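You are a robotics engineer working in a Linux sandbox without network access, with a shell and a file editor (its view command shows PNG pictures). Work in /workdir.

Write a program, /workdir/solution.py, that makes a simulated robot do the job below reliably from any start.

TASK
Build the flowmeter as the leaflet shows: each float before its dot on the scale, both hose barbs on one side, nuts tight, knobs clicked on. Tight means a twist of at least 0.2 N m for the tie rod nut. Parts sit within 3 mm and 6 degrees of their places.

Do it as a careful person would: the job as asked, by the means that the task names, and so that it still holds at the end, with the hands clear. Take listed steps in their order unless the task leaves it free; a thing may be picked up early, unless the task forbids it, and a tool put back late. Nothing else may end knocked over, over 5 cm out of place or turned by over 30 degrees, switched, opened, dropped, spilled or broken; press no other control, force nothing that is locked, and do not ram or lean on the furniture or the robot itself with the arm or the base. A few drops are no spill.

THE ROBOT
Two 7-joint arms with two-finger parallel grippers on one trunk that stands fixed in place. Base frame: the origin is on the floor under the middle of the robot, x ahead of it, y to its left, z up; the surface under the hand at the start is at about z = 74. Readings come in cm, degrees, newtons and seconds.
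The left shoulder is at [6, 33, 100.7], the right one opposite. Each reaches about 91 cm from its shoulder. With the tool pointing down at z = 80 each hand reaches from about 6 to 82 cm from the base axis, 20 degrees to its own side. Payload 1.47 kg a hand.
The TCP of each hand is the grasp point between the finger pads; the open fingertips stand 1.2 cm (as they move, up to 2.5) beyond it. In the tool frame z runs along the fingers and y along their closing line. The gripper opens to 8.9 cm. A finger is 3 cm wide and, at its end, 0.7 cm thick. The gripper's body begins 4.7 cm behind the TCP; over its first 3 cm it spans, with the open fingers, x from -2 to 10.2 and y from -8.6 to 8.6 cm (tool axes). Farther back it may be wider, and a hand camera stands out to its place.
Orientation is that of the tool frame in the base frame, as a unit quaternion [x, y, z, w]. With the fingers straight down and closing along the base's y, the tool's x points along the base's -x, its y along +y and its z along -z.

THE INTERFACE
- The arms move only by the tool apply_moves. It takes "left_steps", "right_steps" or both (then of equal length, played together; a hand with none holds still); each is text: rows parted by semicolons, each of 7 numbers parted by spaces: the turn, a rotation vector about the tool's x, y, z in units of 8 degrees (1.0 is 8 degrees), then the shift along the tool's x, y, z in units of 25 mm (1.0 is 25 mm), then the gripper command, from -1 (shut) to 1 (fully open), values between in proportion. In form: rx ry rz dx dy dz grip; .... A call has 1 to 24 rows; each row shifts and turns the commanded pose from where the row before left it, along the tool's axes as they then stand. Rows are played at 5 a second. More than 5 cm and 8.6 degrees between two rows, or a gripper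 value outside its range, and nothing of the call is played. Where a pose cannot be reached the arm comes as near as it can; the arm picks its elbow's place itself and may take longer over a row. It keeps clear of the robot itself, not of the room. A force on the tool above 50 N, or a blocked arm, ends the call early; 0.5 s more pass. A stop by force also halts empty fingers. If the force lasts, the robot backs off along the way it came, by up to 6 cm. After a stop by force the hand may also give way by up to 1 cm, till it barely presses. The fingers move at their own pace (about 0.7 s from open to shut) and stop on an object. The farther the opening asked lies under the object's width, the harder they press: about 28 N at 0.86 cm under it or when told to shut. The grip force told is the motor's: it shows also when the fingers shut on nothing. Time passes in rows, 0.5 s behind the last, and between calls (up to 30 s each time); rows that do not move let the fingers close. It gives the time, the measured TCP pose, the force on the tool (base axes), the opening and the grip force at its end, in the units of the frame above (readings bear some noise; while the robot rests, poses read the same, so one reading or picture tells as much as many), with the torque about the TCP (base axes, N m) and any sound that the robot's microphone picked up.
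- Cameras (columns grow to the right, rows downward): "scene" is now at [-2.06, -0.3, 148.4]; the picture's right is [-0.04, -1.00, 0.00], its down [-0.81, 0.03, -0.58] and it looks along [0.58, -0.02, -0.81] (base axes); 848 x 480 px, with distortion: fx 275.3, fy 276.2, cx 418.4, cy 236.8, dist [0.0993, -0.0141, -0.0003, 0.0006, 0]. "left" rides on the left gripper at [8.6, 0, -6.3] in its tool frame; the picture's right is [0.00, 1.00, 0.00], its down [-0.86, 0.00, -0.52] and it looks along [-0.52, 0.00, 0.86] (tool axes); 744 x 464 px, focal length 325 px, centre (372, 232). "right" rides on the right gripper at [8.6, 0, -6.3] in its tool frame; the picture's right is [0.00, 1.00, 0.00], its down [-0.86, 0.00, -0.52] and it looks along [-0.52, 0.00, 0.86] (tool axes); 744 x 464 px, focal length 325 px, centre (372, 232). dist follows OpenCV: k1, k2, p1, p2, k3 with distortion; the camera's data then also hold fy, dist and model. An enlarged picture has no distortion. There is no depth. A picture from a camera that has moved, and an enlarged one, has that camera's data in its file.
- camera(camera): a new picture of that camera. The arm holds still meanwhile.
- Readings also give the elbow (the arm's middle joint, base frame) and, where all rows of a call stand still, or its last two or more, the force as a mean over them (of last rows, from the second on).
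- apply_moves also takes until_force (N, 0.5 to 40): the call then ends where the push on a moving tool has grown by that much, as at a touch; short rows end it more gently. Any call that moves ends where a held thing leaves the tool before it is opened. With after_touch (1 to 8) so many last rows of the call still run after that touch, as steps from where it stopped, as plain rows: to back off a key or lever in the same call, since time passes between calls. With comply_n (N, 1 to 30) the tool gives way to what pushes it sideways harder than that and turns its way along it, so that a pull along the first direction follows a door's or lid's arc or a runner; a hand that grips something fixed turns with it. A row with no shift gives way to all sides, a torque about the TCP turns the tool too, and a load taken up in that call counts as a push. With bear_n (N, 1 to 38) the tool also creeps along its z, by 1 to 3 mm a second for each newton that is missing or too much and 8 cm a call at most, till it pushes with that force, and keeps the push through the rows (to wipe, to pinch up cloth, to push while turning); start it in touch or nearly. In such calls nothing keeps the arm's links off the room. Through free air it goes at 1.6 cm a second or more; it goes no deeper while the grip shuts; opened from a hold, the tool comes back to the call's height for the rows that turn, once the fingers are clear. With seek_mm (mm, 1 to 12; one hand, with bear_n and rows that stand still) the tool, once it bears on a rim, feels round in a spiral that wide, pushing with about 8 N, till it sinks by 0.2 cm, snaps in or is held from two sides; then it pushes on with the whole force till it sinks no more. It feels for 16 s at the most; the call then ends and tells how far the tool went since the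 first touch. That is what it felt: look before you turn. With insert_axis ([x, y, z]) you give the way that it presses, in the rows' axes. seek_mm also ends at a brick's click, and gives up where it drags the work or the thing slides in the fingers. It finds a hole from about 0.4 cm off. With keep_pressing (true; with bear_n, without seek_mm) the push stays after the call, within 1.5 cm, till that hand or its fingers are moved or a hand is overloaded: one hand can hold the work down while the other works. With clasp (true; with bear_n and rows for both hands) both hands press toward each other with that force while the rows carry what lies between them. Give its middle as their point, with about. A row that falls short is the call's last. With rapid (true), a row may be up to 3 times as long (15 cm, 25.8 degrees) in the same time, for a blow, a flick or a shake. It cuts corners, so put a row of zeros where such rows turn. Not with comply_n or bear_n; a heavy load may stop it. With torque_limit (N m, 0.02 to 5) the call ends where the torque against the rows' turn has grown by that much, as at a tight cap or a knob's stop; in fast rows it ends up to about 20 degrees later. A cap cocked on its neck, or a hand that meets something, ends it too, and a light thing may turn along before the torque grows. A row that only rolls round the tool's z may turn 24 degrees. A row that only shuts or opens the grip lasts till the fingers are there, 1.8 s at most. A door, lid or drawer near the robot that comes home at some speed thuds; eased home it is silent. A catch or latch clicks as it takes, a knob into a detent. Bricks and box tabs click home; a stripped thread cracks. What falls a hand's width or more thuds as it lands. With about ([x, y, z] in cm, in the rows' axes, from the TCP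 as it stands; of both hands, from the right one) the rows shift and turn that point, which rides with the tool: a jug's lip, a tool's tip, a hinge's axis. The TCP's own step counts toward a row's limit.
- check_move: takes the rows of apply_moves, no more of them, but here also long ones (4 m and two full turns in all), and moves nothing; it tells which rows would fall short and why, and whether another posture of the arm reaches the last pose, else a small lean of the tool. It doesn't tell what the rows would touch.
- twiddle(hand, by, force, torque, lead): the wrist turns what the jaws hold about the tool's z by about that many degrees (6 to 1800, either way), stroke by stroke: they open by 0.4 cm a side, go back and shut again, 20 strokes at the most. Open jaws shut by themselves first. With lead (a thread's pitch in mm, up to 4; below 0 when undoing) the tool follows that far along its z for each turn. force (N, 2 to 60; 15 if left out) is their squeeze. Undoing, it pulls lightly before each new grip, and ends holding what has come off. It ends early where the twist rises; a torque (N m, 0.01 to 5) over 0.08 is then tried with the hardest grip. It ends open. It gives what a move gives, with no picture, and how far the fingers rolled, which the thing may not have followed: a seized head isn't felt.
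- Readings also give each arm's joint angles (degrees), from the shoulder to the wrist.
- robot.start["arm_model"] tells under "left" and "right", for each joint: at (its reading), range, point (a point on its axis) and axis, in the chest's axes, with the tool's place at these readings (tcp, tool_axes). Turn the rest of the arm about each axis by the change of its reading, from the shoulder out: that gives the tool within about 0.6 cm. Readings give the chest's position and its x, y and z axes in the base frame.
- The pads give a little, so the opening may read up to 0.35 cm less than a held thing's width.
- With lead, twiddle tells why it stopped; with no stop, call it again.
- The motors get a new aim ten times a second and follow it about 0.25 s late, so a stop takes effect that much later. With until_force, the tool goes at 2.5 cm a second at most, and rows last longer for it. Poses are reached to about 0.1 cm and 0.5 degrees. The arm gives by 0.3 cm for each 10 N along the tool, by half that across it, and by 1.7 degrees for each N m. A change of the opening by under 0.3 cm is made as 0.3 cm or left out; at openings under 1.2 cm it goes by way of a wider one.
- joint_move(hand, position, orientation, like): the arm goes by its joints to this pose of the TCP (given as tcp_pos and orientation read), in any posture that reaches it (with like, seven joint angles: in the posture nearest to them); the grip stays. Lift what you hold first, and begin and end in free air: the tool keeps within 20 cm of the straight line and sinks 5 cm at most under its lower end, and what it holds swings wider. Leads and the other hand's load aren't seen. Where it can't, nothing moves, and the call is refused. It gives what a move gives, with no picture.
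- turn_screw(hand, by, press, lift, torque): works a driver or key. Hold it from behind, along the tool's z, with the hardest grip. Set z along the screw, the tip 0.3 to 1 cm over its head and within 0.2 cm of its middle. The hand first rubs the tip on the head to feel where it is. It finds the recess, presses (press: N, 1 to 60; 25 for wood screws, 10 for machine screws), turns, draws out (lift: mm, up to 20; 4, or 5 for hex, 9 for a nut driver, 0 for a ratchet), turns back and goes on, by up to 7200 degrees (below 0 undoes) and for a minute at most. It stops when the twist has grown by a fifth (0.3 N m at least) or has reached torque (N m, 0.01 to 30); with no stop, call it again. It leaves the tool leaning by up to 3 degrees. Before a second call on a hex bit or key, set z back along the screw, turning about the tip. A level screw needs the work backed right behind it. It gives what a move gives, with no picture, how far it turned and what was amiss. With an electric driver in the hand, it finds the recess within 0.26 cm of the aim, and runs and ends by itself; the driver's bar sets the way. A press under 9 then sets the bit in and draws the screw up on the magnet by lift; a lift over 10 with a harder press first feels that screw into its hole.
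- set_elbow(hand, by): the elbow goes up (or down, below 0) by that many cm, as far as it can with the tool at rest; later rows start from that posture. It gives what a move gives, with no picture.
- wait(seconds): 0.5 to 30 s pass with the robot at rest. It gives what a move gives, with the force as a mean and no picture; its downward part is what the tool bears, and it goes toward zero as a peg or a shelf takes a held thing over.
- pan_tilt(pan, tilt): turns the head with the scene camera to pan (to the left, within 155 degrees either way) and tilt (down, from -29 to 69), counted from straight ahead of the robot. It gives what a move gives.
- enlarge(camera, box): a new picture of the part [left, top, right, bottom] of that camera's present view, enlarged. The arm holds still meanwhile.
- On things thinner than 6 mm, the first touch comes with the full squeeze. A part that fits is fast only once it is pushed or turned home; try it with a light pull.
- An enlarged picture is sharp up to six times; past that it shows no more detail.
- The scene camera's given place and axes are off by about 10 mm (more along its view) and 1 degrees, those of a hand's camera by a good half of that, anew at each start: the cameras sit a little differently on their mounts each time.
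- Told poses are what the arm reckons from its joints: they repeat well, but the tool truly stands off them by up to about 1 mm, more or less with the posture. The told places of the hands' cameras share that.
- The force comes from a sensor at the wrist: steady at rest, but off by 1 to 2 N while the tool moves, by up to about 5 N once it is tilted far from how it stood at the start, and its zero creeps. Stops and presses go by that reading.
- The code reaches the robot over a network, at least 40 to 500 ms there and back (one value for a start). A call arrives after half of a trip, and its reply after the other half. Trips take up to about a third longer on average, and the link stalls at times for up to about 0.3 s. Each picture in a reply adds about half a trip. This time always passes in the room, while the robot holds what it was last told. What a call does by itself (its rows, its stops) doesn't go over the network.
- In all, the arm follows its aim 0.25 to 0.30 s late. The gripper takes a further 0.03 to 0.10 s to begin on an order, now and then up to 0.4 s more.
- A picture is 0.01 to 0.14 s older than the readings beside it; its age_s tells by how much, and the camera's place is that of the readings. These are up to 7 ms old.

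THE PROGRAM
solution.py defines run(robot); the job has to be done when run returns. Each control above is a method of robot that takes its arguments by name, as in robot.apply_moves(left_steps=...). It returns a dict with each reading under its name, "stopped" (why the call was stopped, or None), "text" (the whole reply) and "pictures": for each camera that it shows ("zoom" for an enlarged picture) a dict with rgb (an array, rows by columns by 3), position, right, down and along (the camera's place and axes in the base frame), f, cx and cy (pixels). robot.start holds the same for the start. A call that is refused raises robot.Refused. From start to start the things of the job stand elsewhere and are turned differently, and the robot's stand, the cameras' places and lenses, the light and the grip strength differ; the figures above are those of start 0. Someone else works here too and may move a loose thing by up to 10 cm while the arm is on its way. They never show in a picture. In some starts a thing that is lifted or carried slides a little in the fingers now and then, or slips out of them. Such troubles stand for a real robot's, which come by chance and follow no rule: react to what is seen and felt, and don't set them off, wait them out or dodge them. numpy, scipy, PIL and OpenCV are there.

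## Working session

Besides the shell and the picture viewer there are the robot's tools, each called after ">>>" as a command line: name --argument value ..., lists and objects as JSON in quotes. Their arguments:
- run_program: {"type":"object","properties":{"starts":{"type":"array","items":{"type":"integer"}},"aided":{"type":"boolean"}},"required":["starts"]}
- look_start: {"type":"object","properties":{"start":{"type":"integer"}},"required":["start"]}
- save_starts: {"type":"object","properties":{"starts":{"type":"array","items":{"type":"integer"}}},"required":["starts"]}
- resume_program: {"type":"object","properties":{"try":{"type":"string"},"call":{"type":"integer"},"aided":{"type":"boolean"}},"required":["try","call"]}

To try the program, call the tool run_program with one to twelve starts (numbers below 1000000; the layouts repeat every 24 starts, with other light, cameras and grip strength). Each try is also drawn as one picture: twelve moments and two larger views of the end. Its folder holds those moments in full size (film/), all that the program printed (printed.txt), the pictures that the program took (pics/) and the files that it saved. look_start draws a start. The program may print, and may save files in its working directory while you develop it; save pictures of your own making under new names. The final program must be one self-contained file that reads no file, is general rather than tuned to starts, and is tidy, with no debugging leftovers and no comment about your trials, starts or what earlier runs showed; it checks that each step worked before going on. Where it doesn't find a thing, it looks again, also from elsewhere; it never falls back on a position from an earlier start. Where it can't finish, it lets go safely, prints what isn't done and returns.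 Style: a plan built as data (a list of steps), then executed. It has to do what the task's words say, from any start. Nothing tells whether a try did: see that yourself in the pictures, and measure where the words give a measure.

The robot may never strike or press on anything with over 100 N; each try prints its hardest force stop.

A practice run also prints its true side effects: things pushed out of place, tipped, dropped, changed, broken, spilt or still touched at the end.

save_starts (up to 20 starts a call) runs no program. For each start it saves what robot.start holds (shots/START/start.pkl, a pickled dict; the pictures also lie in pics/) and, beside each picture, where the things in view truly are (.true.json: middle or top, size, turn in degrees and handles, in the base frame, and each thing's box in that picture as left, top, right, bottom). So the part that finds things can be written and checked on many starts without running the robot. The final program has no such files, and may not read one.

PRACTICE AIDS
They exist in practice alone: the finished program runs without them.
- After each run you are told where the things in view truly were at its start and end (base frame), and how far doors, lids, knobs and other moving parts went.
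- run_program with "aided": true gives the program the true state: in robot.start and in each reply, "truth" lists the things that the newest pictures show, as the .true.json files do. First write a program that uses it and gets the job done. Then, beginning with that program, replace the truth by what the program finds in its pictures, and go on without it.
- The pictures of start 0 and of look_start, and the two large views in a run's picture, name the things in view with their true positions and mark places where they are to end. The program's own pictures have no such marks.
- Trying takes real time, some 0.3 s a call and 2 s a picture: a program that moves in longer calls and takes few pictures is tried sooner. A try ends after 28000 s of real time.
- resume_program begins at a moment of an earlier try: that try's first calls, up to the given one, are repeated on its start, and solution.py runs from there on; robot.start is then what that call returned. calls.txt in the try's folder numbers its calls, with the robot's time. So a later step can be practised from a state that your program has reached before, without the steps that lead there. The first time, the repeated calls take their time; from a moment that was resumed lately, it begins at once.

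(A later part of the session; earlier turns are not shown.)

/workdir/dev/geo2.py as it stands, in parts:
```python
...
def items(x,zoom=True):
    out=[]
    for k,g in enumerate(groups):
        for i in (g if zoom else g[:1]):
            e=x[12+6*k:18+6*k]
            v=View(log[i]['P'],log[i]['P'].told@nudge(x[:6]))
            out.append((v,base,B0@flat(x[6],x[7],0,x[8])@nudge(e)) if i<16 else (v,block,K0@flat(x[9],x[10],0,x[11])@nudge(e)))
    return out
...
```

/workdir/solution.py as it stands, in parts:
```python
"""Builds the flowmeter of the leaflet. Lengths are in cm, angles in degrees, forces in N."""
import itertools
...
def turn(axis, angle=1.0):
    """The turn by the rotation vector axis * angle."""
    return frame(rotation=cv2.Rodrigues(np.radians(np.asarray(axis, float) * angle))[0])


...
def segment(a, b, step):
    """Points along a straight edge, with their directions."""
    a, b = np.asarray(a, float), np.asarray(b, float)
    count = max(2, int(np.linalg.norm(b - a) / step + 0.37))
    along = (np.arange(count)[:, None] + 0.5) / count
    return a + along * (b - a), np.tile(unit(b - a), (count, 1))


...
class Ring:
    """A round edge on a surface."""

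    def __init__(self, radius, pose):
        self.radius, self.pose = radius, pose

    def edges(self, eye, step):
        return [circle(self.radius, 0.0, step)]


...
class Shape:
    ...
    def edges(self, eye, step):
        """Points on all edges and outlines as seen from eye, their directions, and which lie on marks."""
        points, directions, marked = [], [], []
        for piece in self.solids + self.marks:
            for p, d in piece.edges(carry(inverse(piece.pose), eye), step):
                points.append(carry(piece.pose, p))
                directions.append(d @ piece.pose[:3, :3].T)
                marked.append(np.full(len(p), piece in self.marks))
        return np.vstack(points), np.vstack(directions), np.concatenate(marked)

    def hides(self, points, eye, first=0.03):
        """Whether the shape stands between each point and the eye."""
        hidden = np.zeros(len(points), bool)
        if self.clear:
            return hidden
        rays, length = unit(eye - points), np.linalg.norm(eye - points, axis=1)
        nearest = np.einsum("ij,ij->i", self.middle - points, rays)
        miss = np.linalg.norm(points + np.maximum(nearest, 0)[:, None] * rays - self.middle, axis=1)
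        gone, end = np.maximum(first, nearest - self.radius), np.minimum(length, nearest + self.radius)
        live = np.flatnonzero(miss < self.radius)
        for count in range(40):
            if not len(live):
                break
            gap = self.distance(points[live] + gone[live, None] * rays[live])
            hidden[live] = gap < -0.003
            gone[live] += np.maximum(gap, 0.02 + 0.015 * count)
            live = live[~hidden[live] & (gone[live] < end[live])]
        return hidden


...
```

```bash
cd /workdir && mkdir -p old && cp -r src old/src0 && python - <<'E'
import pickle
S=pickle.load(open('shots/3/start.pkl','rb'))
print(S['arm_model']['left']['range'],S['arm_model']['right']['range']); print(S['arm_model']['left']['point']); print({k:v for k,v in S.items() if k not in('pictures','arm_model','text')})
E
cat > src/01_geometry.py <<'E'
"""Builds the flowmeter of the leaflet. Lengths are in cm, angles in degrees, forces in N."""
import itertools
from dataclasses import dataclass, field
from functools import cached_property, lru_cache

import cv2
import numpy as np
from scipy.spatial import ConvexHull
from scipy.spatial.transform import Rotation


class Setback(Exception):
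    """Something did not go as meant. The step may be tried again."""


# ---------------------------------------------------------------- frames and solids

X, Y, Z = np.eye(3)


def unit(v):
    v = np.asarray(v, float)
    return v / np.maximum(np.linalg.norm(v, axis=-1, keepdims=True), 1e-12)


def wrap(angle):
    return (angle + 180.0) % 360.0 - 180.0


def grid(*axes):
    """All combinations of the given values, one in each row."""
    return np.stack(np.meshgrid(*axes, indexing="ij"), -1).reshape(-1, len(axes)).astype(float)


def spaced(low, high, step):
    return np.linspace(low, high, int(np.ceil(abs(high - low) / step)) + 1)


def frame(position=(0, 0, 0), rotation=None):
    pose = np.eye(4)
    pose[:3, 3] = position
    if rotation is not None:
        pose[:3, :3] = rotation
    return pose


def shift(x=0.0, y=0.0, z=0.0):
    return frame((x, y, z))


def turn(axis, angle=1.0):
    """The turn by the rotation vector axis * angle."""
    return frame(rotation=cv2.Rodrigues(np.radians(np.asarray(axis, float) * angle))[0])


def nudge(twist):
    """A motion from its three shifts and three turns."""
    return shift(*twist[:3]) @ turn(twist[3:])


def nudges(twists):
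    motions = np.tile(np.eye(4), (len(twists), 1, 1))
    motions[:, :3, :3] = Rotation.from_rotvec(twists[:, 3:], degrees=True).as_matrix()
    motions[:, :3, 3] = twists[:, :3]
    return motions


def flat(x, y, z, heading=0.0):
    return shift(x, y, z) @ turn(Z, heading)


def inverse(pose):
    return np.linalg.inv(pose)


def carry(pose, points):
    """The points as moved by one pose, or by each of many."""
    offset = pose[:3, 3] if pose.ndim == 2 else pose[:, None, :3, 3]
    return np.asarray(points, float) @ np.swapaxes(pose[..., :3, :3], -1, -2) + offset


def heading_of(vector):
    return float(np.degrees(np.arctan2(vector[1], vector[0])))


def angle_between(a, b):
    return np.degrees(np.arccos(np.clip(unit(a) @ unit(b), -1, 1)))


def rotation_vector(pose):
    return Rotation.from_matrix(pose[..., :3, :3]).as_rotvec(degrees=True)


def apart(a, b):
    """The distance and the angle between two poses."""
    return np.linalg.norm(a[:3, 3] - b[:3, 3]), np.linalg.norm(rotation_vector(inverse(a) @ b))


def between(a, b, share):
    return frame(a[:3, 3] + share * (b[:3, 3] - a[:3, 3]), (a @ turn(rotation_vector(inverse(a) @ b), share))[:3, :3])


def segment(a, b, step):
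    """Points along a straight edge, with their directions."""
    a, b = np.asarray(a, float), np.asarray(b, float)
    count = max(2, int(np.linalg.norm(b - a) / step + 0.37))
    along = (np.arange(count)[:, None] + 0.5) / count
    return a + along * (b - a), np.tile(unit(b - a), (count, 1))


def circle(radius, height, step):
    count = max(12, int(2 * np.pi * radius / step + 0.37))
    angle = np.arange(count) * 2 * np.pi / count
    cos, sin = np.cos(angle), np.sin(angle)
    return (np.column_stack([radius * cos, radius * sin, np.full(count, height)]),
            np.column_stack([-sin, cos, np.zeros(count)]))


class Box:
    """A solid. Unless it is edged its edges are not looked for; if it is clear it hides nothing."""

    def __init__(self, xs, ys, zs, pose=np.eye(4), edged=True, clear=False):
        self.low, self.high = np.sort([xs, ys, zs], axis=1).T.astype(float)
        self.pose, self.edged, self.clear = pose, edged, clear

    def distance(self, points):
        out = np.maximum(self.low - points, points - self.high)
        return np.linalg.norm(np.maximum(out, 0), axis=-1) + np.minimum(out.max(-1), 0)

    def edges(self, eye, step):
        corners = grid(*zip(self.low, self.high))
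        return [segment(corners[a], corners[a | bit], step) for a in range(8) for bit in (1, 2, 4) if not a & bit]

    def surface(self, step):
        points = grid(*(spaced(low, high, step) for low, high in zip(self.low, self.high)))
        return points[self.distance(points) > -1e-6]


class Lathe:
    """A solid turned about z. Its profile lists (radius, height) anticlockwise."""

    def __init__(self, profile, pose=np.eye(4), edged=True, clear=False):
        self.profile = np.array(profile, float)
        self.pose, self.edged, self.clear = pose, edged, clear
        self.sides = [(a, b) for a, b in zip(self.profile, np.roll(self.profile, -1, 0)) if a[0] or b[0]]
        radius, height = self.profile.T
        self.low = np.array([-radius.max(), -radius.max(), height.min()])
        self.high = np.array([radius.max(), radius.max(), height.max()])

    def distance(self, points):
        radius, height = np.hypot(points[..., 0], points[..., 1]), points[..., 2]
        nearest, inside = np.full(radius.shape, np.inf), np.zeros(radius.shape, bool)
        for a, b in self.sides:
            (dr, dh), r, h = b - a, radius - a[0], height - a[1]
            along = np.clip((r * dr + h * dh) / (dr * dr + dh * dh), 0, 1)
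            nearest = np.minimum(nearest, (r - along * dr) ** 2 + (h - along * dh) ** 2)
            if dh:
                inside ^= ((a[1] > height) != (b[1] > height)) & (r < h * dr / dh)
        return np.sqrt(nearest) * np.where(inside, -1, 1)

    def edges(self, eye, step):
        found = [circle(radius, height, step) for radius, height in self.profile if radius]
        bearing, away = np.arctan2(eye[1], eye[0]), np.hypot(eye[0], eye[1])
        for a, b in self.sides:
            dr, dh = b - a
            if dh > 0 and abs(cos := (a[0] + dr / dh * (eye[2] - a[1])) / (away + 1e-9)) < 1:
                for angle in (bearing - np.arccos(cos), bearing + np.arccos(cos)):
                    out = np.array([np.cos(angle), np.sin(angle), 0])
                    found.append(segment(a[0] * out + a[1] * Z, b[0] * out + b[1] * Z, step))
        return found

    def surface(self, step):
        return np.vstack([circle(*(a + share * (b - a)), step)[0] for a, b in self.sides
                          for share in spaced(0, 1, step / np.linalg.norm(b - a))[1:]])


def cylinder(radius, bottom, top, pose=np.eye(4), **options):
    return Lathe([(0, bottom), (radius, bottom), (radius, top), (0, top)], pose, **options)


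class Ring:
    """A round edge on a surface."""

    def __init__(self, radius, pose):
        self.radius, self.pose = radius, pose

    def edges(self, eye, step):
        return [circle(self.radius, 0.0, step)]


class Line:
    """Straight edges on a surface, from point to point."""

    def __init__(self, *points, pose=np.eye(4)):
        self.points, self.pose = points, pose

    def edges(self, eye, step):
        return [segment(a, b, step) for a, b in zip(self.points, self.points[1:])]


def oblong(xs, ys, pose):
    return Line(*[(xs[i], ys[j], 0) for i, j in ((0, 0), (1, 0), (1, 1), (0, 1), (0, 0))], pose=pose)


class Shape:
    """Solids, and marks on them that show as further edges."""

    def __init__(self, solids, marks=()):
        self.solids, self.marks = list(solids), list(marks)
        self.opaque = [solid for solid in self.solids if not solid.clear]
        self.corners = np.vstack([carry(s.pose, grid(*zip(s.low, s.high))) for s in self.solids])
        self.low, self.high = self.corners.min(0), self.corners.max(0)
        self.middle, self.radius = (self.low + self.high) / 2, np.linalg.norm(self.high - self.low) / 2

    @cached_property
    def hulls(self):
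        """For each solid, points that span it."""
        return [carry(s.pose, s.surface(30.0 if isinstance(s, Box) else 0.6)) for s in self.solids]

    @cached_property
    def cloud(self):
        """Points all over the surface."""
        return np.vstack([carry(s.pose, s.surface(max(0.6, self.radius / 25))) for s in self.solids])

    def distance(self, points, solids=None):
        return np.min([s.distance((points - s.pose[:3, 3]) @ s.pose[:3, :3]) for s in solids or self.solids], axis=0)

    def edges(self, eye, step):
        """Points on all edges and outlines as seen from eye, their directions, and which lie on marks."""
        points, directions, marked = [], [], []
        for piece in [solid for solid in self.solids if solid.edged] + self.marks:
            for p, d in piece.edges(carry(inverse(piece.pose), eye), step):
                points.append(carry(piece.pose, p))
                directions.append(d @ piece.pose[:3, :3].T)
                marked.append(np.full(len(p), piece in self.marks))
        return np.vstack(points), np.vstack(directions), np.concatenate(marked)

    def hides(self, points, eye, first=0.03):
        """Whether the shape stands between each point and the eye."""
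        hidden = np.zeros(len(points), bool)
        rays, length = unit(eye - points), np.linalg.norm(eye - points, axis=1)
        nearest = np.einsum("ij,ij->i", self.middle - points, rays)
        miss = np.linalg.norm(points + np.maximum(nearest, 0)[:, None] * rays - self.middle, axis=1)
        gone, end = np.maximum(first, nearest - self.radius), np.minimum(length, nearest + self.radius)
        live = np.flatnonzero(miss < self.radius)
        for count in range(40):
            if not len(live) or not self.opaque:
                break
            gap = self.distance(points[live] + gone[live, None] * rays[live], self.opaque)
            hidden[live] = gap < -0.003
            gone[live] += np.maximum(gap, 0.02 + 0.015 * count)
            live = live[~hidden[live] & (gone[live] < end[live])]
        return hidden


E
cat > src/02_parts.py <<'E'
# ---------------------------------------------------------------- the things of the job, and the gripper

TABLE = 74.0
TAN, GREY, DARK, WHITE, GREEN, BLUE, RED, GOLD = (1 << k for k in range(8))
COLUMNS, RODS, SLOT = (-3.8, 0.0, 3.8), (-8.0, 8.0), 2.7
FLOOR, DECK, SHOULDER, ROD_TOP = 2.2, 3.6, 13.3, 16.5


@dataclass(eq=False)
class Kind:
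    """A sort of thing. Its frame lies at the middle of its bottom; x points to a barb, y to the back."""
    name: str
    shape: Shape
    colour: int = 0           # of a small round part
    patches: tuple = ()       # (points, colours) by which a large thing is searched
    tell: tuple = ()          # (points, colours) that tell which way round it stands
    headings: tuple = (0,)    # turns about z that leave its outline much the same
    width: float = 0.0        # between the fingers
    squeeze: float = 0.0      # the opening asked for when it is held
    opening: float = 0.0      # the opening with which it is approached
    release: float = 0.0      # the opening that lets it go
    zone: tuple = (0.0, 0.0)  # the heights between which it is held
    offsets: tuple = (0.0,)   # the places along x where it may be held
    round: bool = True
    rise: float = 1.5         # how far it goes straight up from where it was


@dataclass(eq=False)
class Thing:
    kind: Kind
    pose: np.ndarray

    @property
    def middle(self):
        return carry(self.pose, self.kind.shape.middle)


def around(half_length, half_width, sides=slice(None)):
    """Points on the table in front of a footprint, at its ends and behind it."""
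    along, across = spaced(-half_length, half_length, 2.5), spaced(-half_width, half_width, 2.5)
    rows = [grid(along, [-half_width - 1.2], [0]), grid([-half_length - 1.5, half_length + 1.5], across, [0]),
            grid(along, [half_width + 1.2], [0])]
    return np.vstack(rows[sides])


def turned(name, profile, colour, **options):
    return Kind(name, Shape([Lathe(profile)]), colour, **options)


def plate(name, clear, marks=(), tell=()):
    return Kind(name, Shape([Box((-5.5, 5.5), (-0.2, 0.2), (0, 10.6), clear=clear)], marks), tell=tell, width=0.4,
                opening=2.0, release=1.0, zone=(9.2, 10.6), offsets=(-1.9, 1.9), round=False, rise=2.6)


METAL = GREY | DARK | WHITE
ALONG_X = turn(Y, 90)
BASE = Kind("base", Shape(
    [Box((-10.48, 10.48), (-4.97, 4.97), (0, 1.15)), Box((-9.5, 9.5), (-3.4, 3.4), (1.15, DECK))]
    + [Lathe([(0, DECK), (0.89, DECK), (0.89, SHOULDER), (0.4, SHOULDER), (0.4, 16.25), (0.3, ROD_TOP), (0, ROD_TOP)],
             shift(x)) for x in RODS]
    + [cylinder(0.4, 9.5, 11.5, shift(z=2.4) @ ALONG_X, edged=False, clear=True)],
    [Ring(radius, shift(x, 0, DECK - depth)) for x in COLUMNS for radius, depth in ((1.56, 0), (1.41, 0.16))]
    + [oblong((-5.6, 5.6), (y - 0.385, y + 0.385), shift(z=DECK)) for y in (-SLOT, SLOT)]),
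    patches=((grid(spaced(-9, 9, 3), (-2.6, 0, 2.6), [DECK]), METAL),
             (grid(spaced(-9.7, 9.7, 4), (-4.3, 4.3), [1.15]), GREY | DARK),
             (grid(RODS, [0], (6, 9, 12)), DARK), (around(10.5, 5.5), TAN)),
    tell=(grid((10.2, 10.6, 11.0), [0], (2.4, 2.55)), GOLD), headings=(0, 180))
BLOCK = Kind("valve block", Shape(
    [Box((-9.48, 9.48), (-1.59, 1.59), (0, 2.4))]
    + [Lathe([(0, 2.4), (0.8, 2.4), (0.8, 2.82), (0.295, 2.82), (0.295, 3.68), (0.19, 3.8), (0, 3.8)], shift(x))
       for x in COLUMNS]
    + [cylinder(0.4, 9.5, 11.5, shift(z=1.2) @ ALONG_X, edged=False, clear=True)],
    [Ring(0.445, shift(x, 0, 2.4)) for x in RODS]),
    patches=((grid(spaced(-8.7, 8.7, 2), (-1, 1), [2.4]), METAL | GOLD), (grid(COLUMNS, (-0.5, 0.5), [2.8]), GOLD),
             (around(10, 2.2), TAN)),
    tell=(grid((10.2, 10.6, 11.0), [0], (1.2, 1.35)), GOLD), headings=(0, 180),
    width=3.2, opening=4.4, release=4.0, zone=(0.4, 2.4), offsets=(0.0, -2.0, 2.0), round=False)
PEGS = [shift(x, 6.5, 1.5) for x in (-6.5, 0, 6.5)]
RACK = Kind("rack", Shape(
    [Box((-9.5, 9.5), (-9.5, 9.5), (0, 1.5))] + [cylinder(0.65, 0, 2.4, peg, edged=False, clear=True) for peg in PEGS],
    [Ring(0.63, shift(x, y, 1.5)) for x in (-6.5, 0, 6.5) for y in (-7.0, -0.5)]),
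    patches=((grid(spaced(-8.5, 8.5, 3), spaced(-8.5, 8.5, 3), [1.5]), GREY | DARK), (around(9.5, 9.5), TAN)),
    headings=(0, 90, 180, 270))
SLOTS = [shift(0, y, 0.6) for y in (-2.8, 2.8)]
STAND = Kind("stand", Shape(
    [Box((-6, 6), (-4, 4), (0, 0.6))]
    + [Box((-6, 6), (side * inner, side * outer), (0.6, 2.4)) for side in (-1, 1)
       for inner, outer in ((1.6, 2.54), (3.08, 4))]),
    patches=((grid(spaced(-5, 5, 2.5), (-3.5, -1.5, 0.5), [2]), GREY | DARK),
             (grid((-4.8, -2, 2, 4.8), [2.6], (7.5, 9, 10.5)), WHITE), (around(6, 4, slice(2)), TAN)))
BOARD = turn(X, 60)
LEAFLET = Kind("leaflet", Shape(
    [Box((-21.2, 21.2), (0, 30.4), (-0.3, 0), BOARD), Box((-21.2, 21.2), (15, 19.5), (0, 25), edged=False, clear=True),
     Box((-21.2, 21.2), (7, 15), (0, 11), edged=False, clear=True)],
    [oblong((5.6, 19.5), (1.3, 7.85), BOARD)]),
    patches=((carry(BOARD, grid((-20.4, -10, 0, 10, 20.4), (0.6, 9, 18.5, 27.5), [0])), WHITE),
             (carry(BOARD, grid(spaced(6.5, 18.5, 3), (2, 7), [0])), GREY | DARK),
             (grid(spaced(-20, 20, 4), [-1.5], [0]), TAN), (grid((-23.5, 23.5), (1, 4, 7), [0]), TAN)))

DOTS = grid(COLUMNS, [-0.2], [9.55])
SCALE = plate("scale plate", False, tell=(DOTS, BLUE | RED | GOLD))
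GUARD = plate("tube guard", True)
TUBE = Kind("flow tube", Shape(
    [cylinder(0.99, 0, 8.9), cylinder(1.0, 8.9, 10.5, edged=False, clear=True)],
    [Ring(1.0, shift(z=height)) for height in (2.0, 2.52, 10.0, 10.39)]),
    width=2.0, opening=4.0, release=2.8, zone=(8.0, 10.5), rise=3.2)
CUP = turned("seal cup", [(0.4, 0), (1.385, 0), (1.385, 2.3), (1.18, 2.3), (1.035, 2.16), (1.035, 0.4), (0.4, 0.4)],
             GREEN, width=2.8, squeeze=2.3, opening=4.2, release=3.3, zone=(0.2, 2.3))
FLOATS = {colour: turned(f"{name} float", [(0, 0), (0.36, 0), (0.6, 0.42), (0.6, 2.1), (0.5, 2.2), (0, 2.2)], colour,
                         width=1.2, opening=2.8, release=2.0, zone=(0.45, 2.1))
          for name, colour in (("blue", BLUE), ("red", RED), ("gold", GOLD))}
STOP = turned("float stop", [(0, 0), (0.52, 0), (0.66, 0.12), (0.66, 0.7), (1, 0.7), (1, 1.6), (0.8, 1.8), (0, 1.8)],
              WHITE, width=2.0, opening=3.6, release=2.8, zone=(0.7, 1.6))
NUT = turned("nut", [(0.46, 0), (0.85, 0), (0.85, 0.36), (1.3, 0.36), (1.3, 1.4), (0.49, 1.4), (0.46, 1.32)],
             GOLD, width=2.55, opening=4.1, release=3.4, zone=(0.36, 1.4))
KNOB = turned("knob", [(0.4, 0), (1, 0), (1, 1.6), (0.88, 1.75), (0, 1.75), (0, 1.1), (0.4, 1.1)],
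              DARK, width=2.0, opening=3.6, release=2.8, zone=(0.2, 1.6))
SMALL = [CUP, *FLOATS.values(), STOP, NUT, KNOB]

FULL_OPENING = 8.87
BODY = Shape([Box((-2.7, 2.7), (-5.2, 5.2), (-9, -4.7)), Box((-3.7, 3.7), (-5.3, 5.3), (-18, -9)),
              cylinder(4.6, -30, -18), Box((-5.5, -3), (-1.7, 1.7), (-12, -8.3)),
              Box((3, 8.5), (-1, 1), (-12.3, -8)), Box((7.5, 11.1), (-1.4, 1.4), (-9.8, -6.3))])
FINGERS_DOWN = turn(Y, 180)


def fingertip(opening):
    """How far the fingertips stand beyond the TCP."""
    return np.sqrt(5.41 ** 2 - (opening / 2 - 0.92) ** 2) - 2.89


@lru_cache(maxsize=64)
def fingers(opening):
    """The fingers and their links, marked where the hand's own camera sees sharp edges."""
    tip, half, solids, marks = fingertip(opening), opening / 2, [], []
    for side in (-1, 1):
        at = shift(0, side * half, tip)
        solids += [Box((-x, x), (side * inner, side * outer), heights, at, edged=False) for x, inner, outer, heights in (
            (1.57, 0, 0.7, (-4.1, 0)), (0.85, 0.7, 1.35, (-4.1, -0.9)), (1.35, 0.2, 2.4, (-5.3, -3.9)),
            (1.35, 0.2, min(5.2 - 0.05 * opening, 8.6 - half), (-8.5 - tip, -5.1)))]
        marks += [Line(*[(x, side * y, z) for x, y, z in line], pose=at) for line in (
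            ((1.574, 0.7, -0.5), (1.574, 0.7, -3.6)), ((1.454, 0.25, -0.143), (1.454, 0.6, -0.143)),
            ((1.457, 0, -0.7), (1.457, 0, -3.4)), ((-1.457, 0, -0.7), (-1.457, 0, -3.4)),
            ((1, 0, -0.17), (-1, 0, -0.17)))]
    return Shape(solids, marks)


E
```

```text
[[-175.0, 175.0], [-116.0, 118.0], [-175.0, 175.0], [-3.0, 181.0], [-175.0, 175.0], [-95.0, 178.0], [-175.0, 175.0]] [[-175.0, 175.0], [-116.0, 118.0], [-175.0, 175.0], [-3.0, 181.0], [-175.0, 175.0], [-95.0, 178.0], [-175.0, 175.0]]
[[6.0, 33.0, 0.0], [6.0, 33.0, 0.0], [1.2, 37.05, 28.62], [5.79, 34.75, 29.71], [37.0, 18.67, 30.58], [37.0, 18.67, 30.58], [43.72, 15.12, 20.89]]
{'stopped': None, 'time_s': 0.0, 'left_tcp_pos': [43.71, 15.12, 106.61], 'left_orientation': [0.0, 1.0, 0.0, 0.0], 'left_force': [0.0, 0.0, 0.0], 'left_moment': [0.0, 0.0, 0.0], 'left_width': 8.88, 'left_gripper_force': 0.0, 'left_joint angles': [40.2, -12.4, -13.2, 113.4, -2.9, 78.6, -152.1], 'left_elbow': [5.8, 34.72, 130.4], 'right_tcp_pos': [58.25, -26.12, 99.88], 'right_orientation': [0.0, 1.0, -0.001, 0.001], 'right_force': [0.0, 0.0, 0.0], 'right_moment': [0.0, 0.0, 0.0], 'right_width': 8.88, 'right_gripper_force': 0.0, 'right_joint angles': [-57.5, 38.6, 86.2, 97.3, -39.0, 81.9, -145.9], 'right_elbow': [20.4, -45.79, 123.39], 'chest position': [0.0, -0.0, 100.7], 'chest axes': [[1.0, 0.0004, 0.0], [-0.0004, 1.0, 0.0], [0.0, 0.0, 1.0]], 'head pan, tilt': [4.9, 56.8]}
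```

```bash
cd /workdir; ls; ls src dev old old/src0; wc -l src/*
```

```text
dev
mont.py
old
pics
runs
shots
solution.py
src
start0
tmp
dev:
an2.py
arm.py
col.py
common.py
e1.py
e2.py
e3.py
e4.py
e5.py
e6.py
e7.py
fing.py
fing2.py
fing3.py
fing4.py
geo1.py
geo2.py
geo3.py
geo4.py
geo5.py
geo6.py
geo7.py
geo8.py
k1.py
leaf.py
leaf2.py
lib.py
tri.py

old:
src0

old/src0:
01_geometry.py
03_fitting.py
05_kinematics.py

src:
01_geometry.py
02_parts.py
03_fitting.py
05_kinematics.py
  255 src/01_geometry.py
  147 src/02_parts.py
  199 src/03_fitting.py
   63 src/05_kinematics.py
  664 total
```

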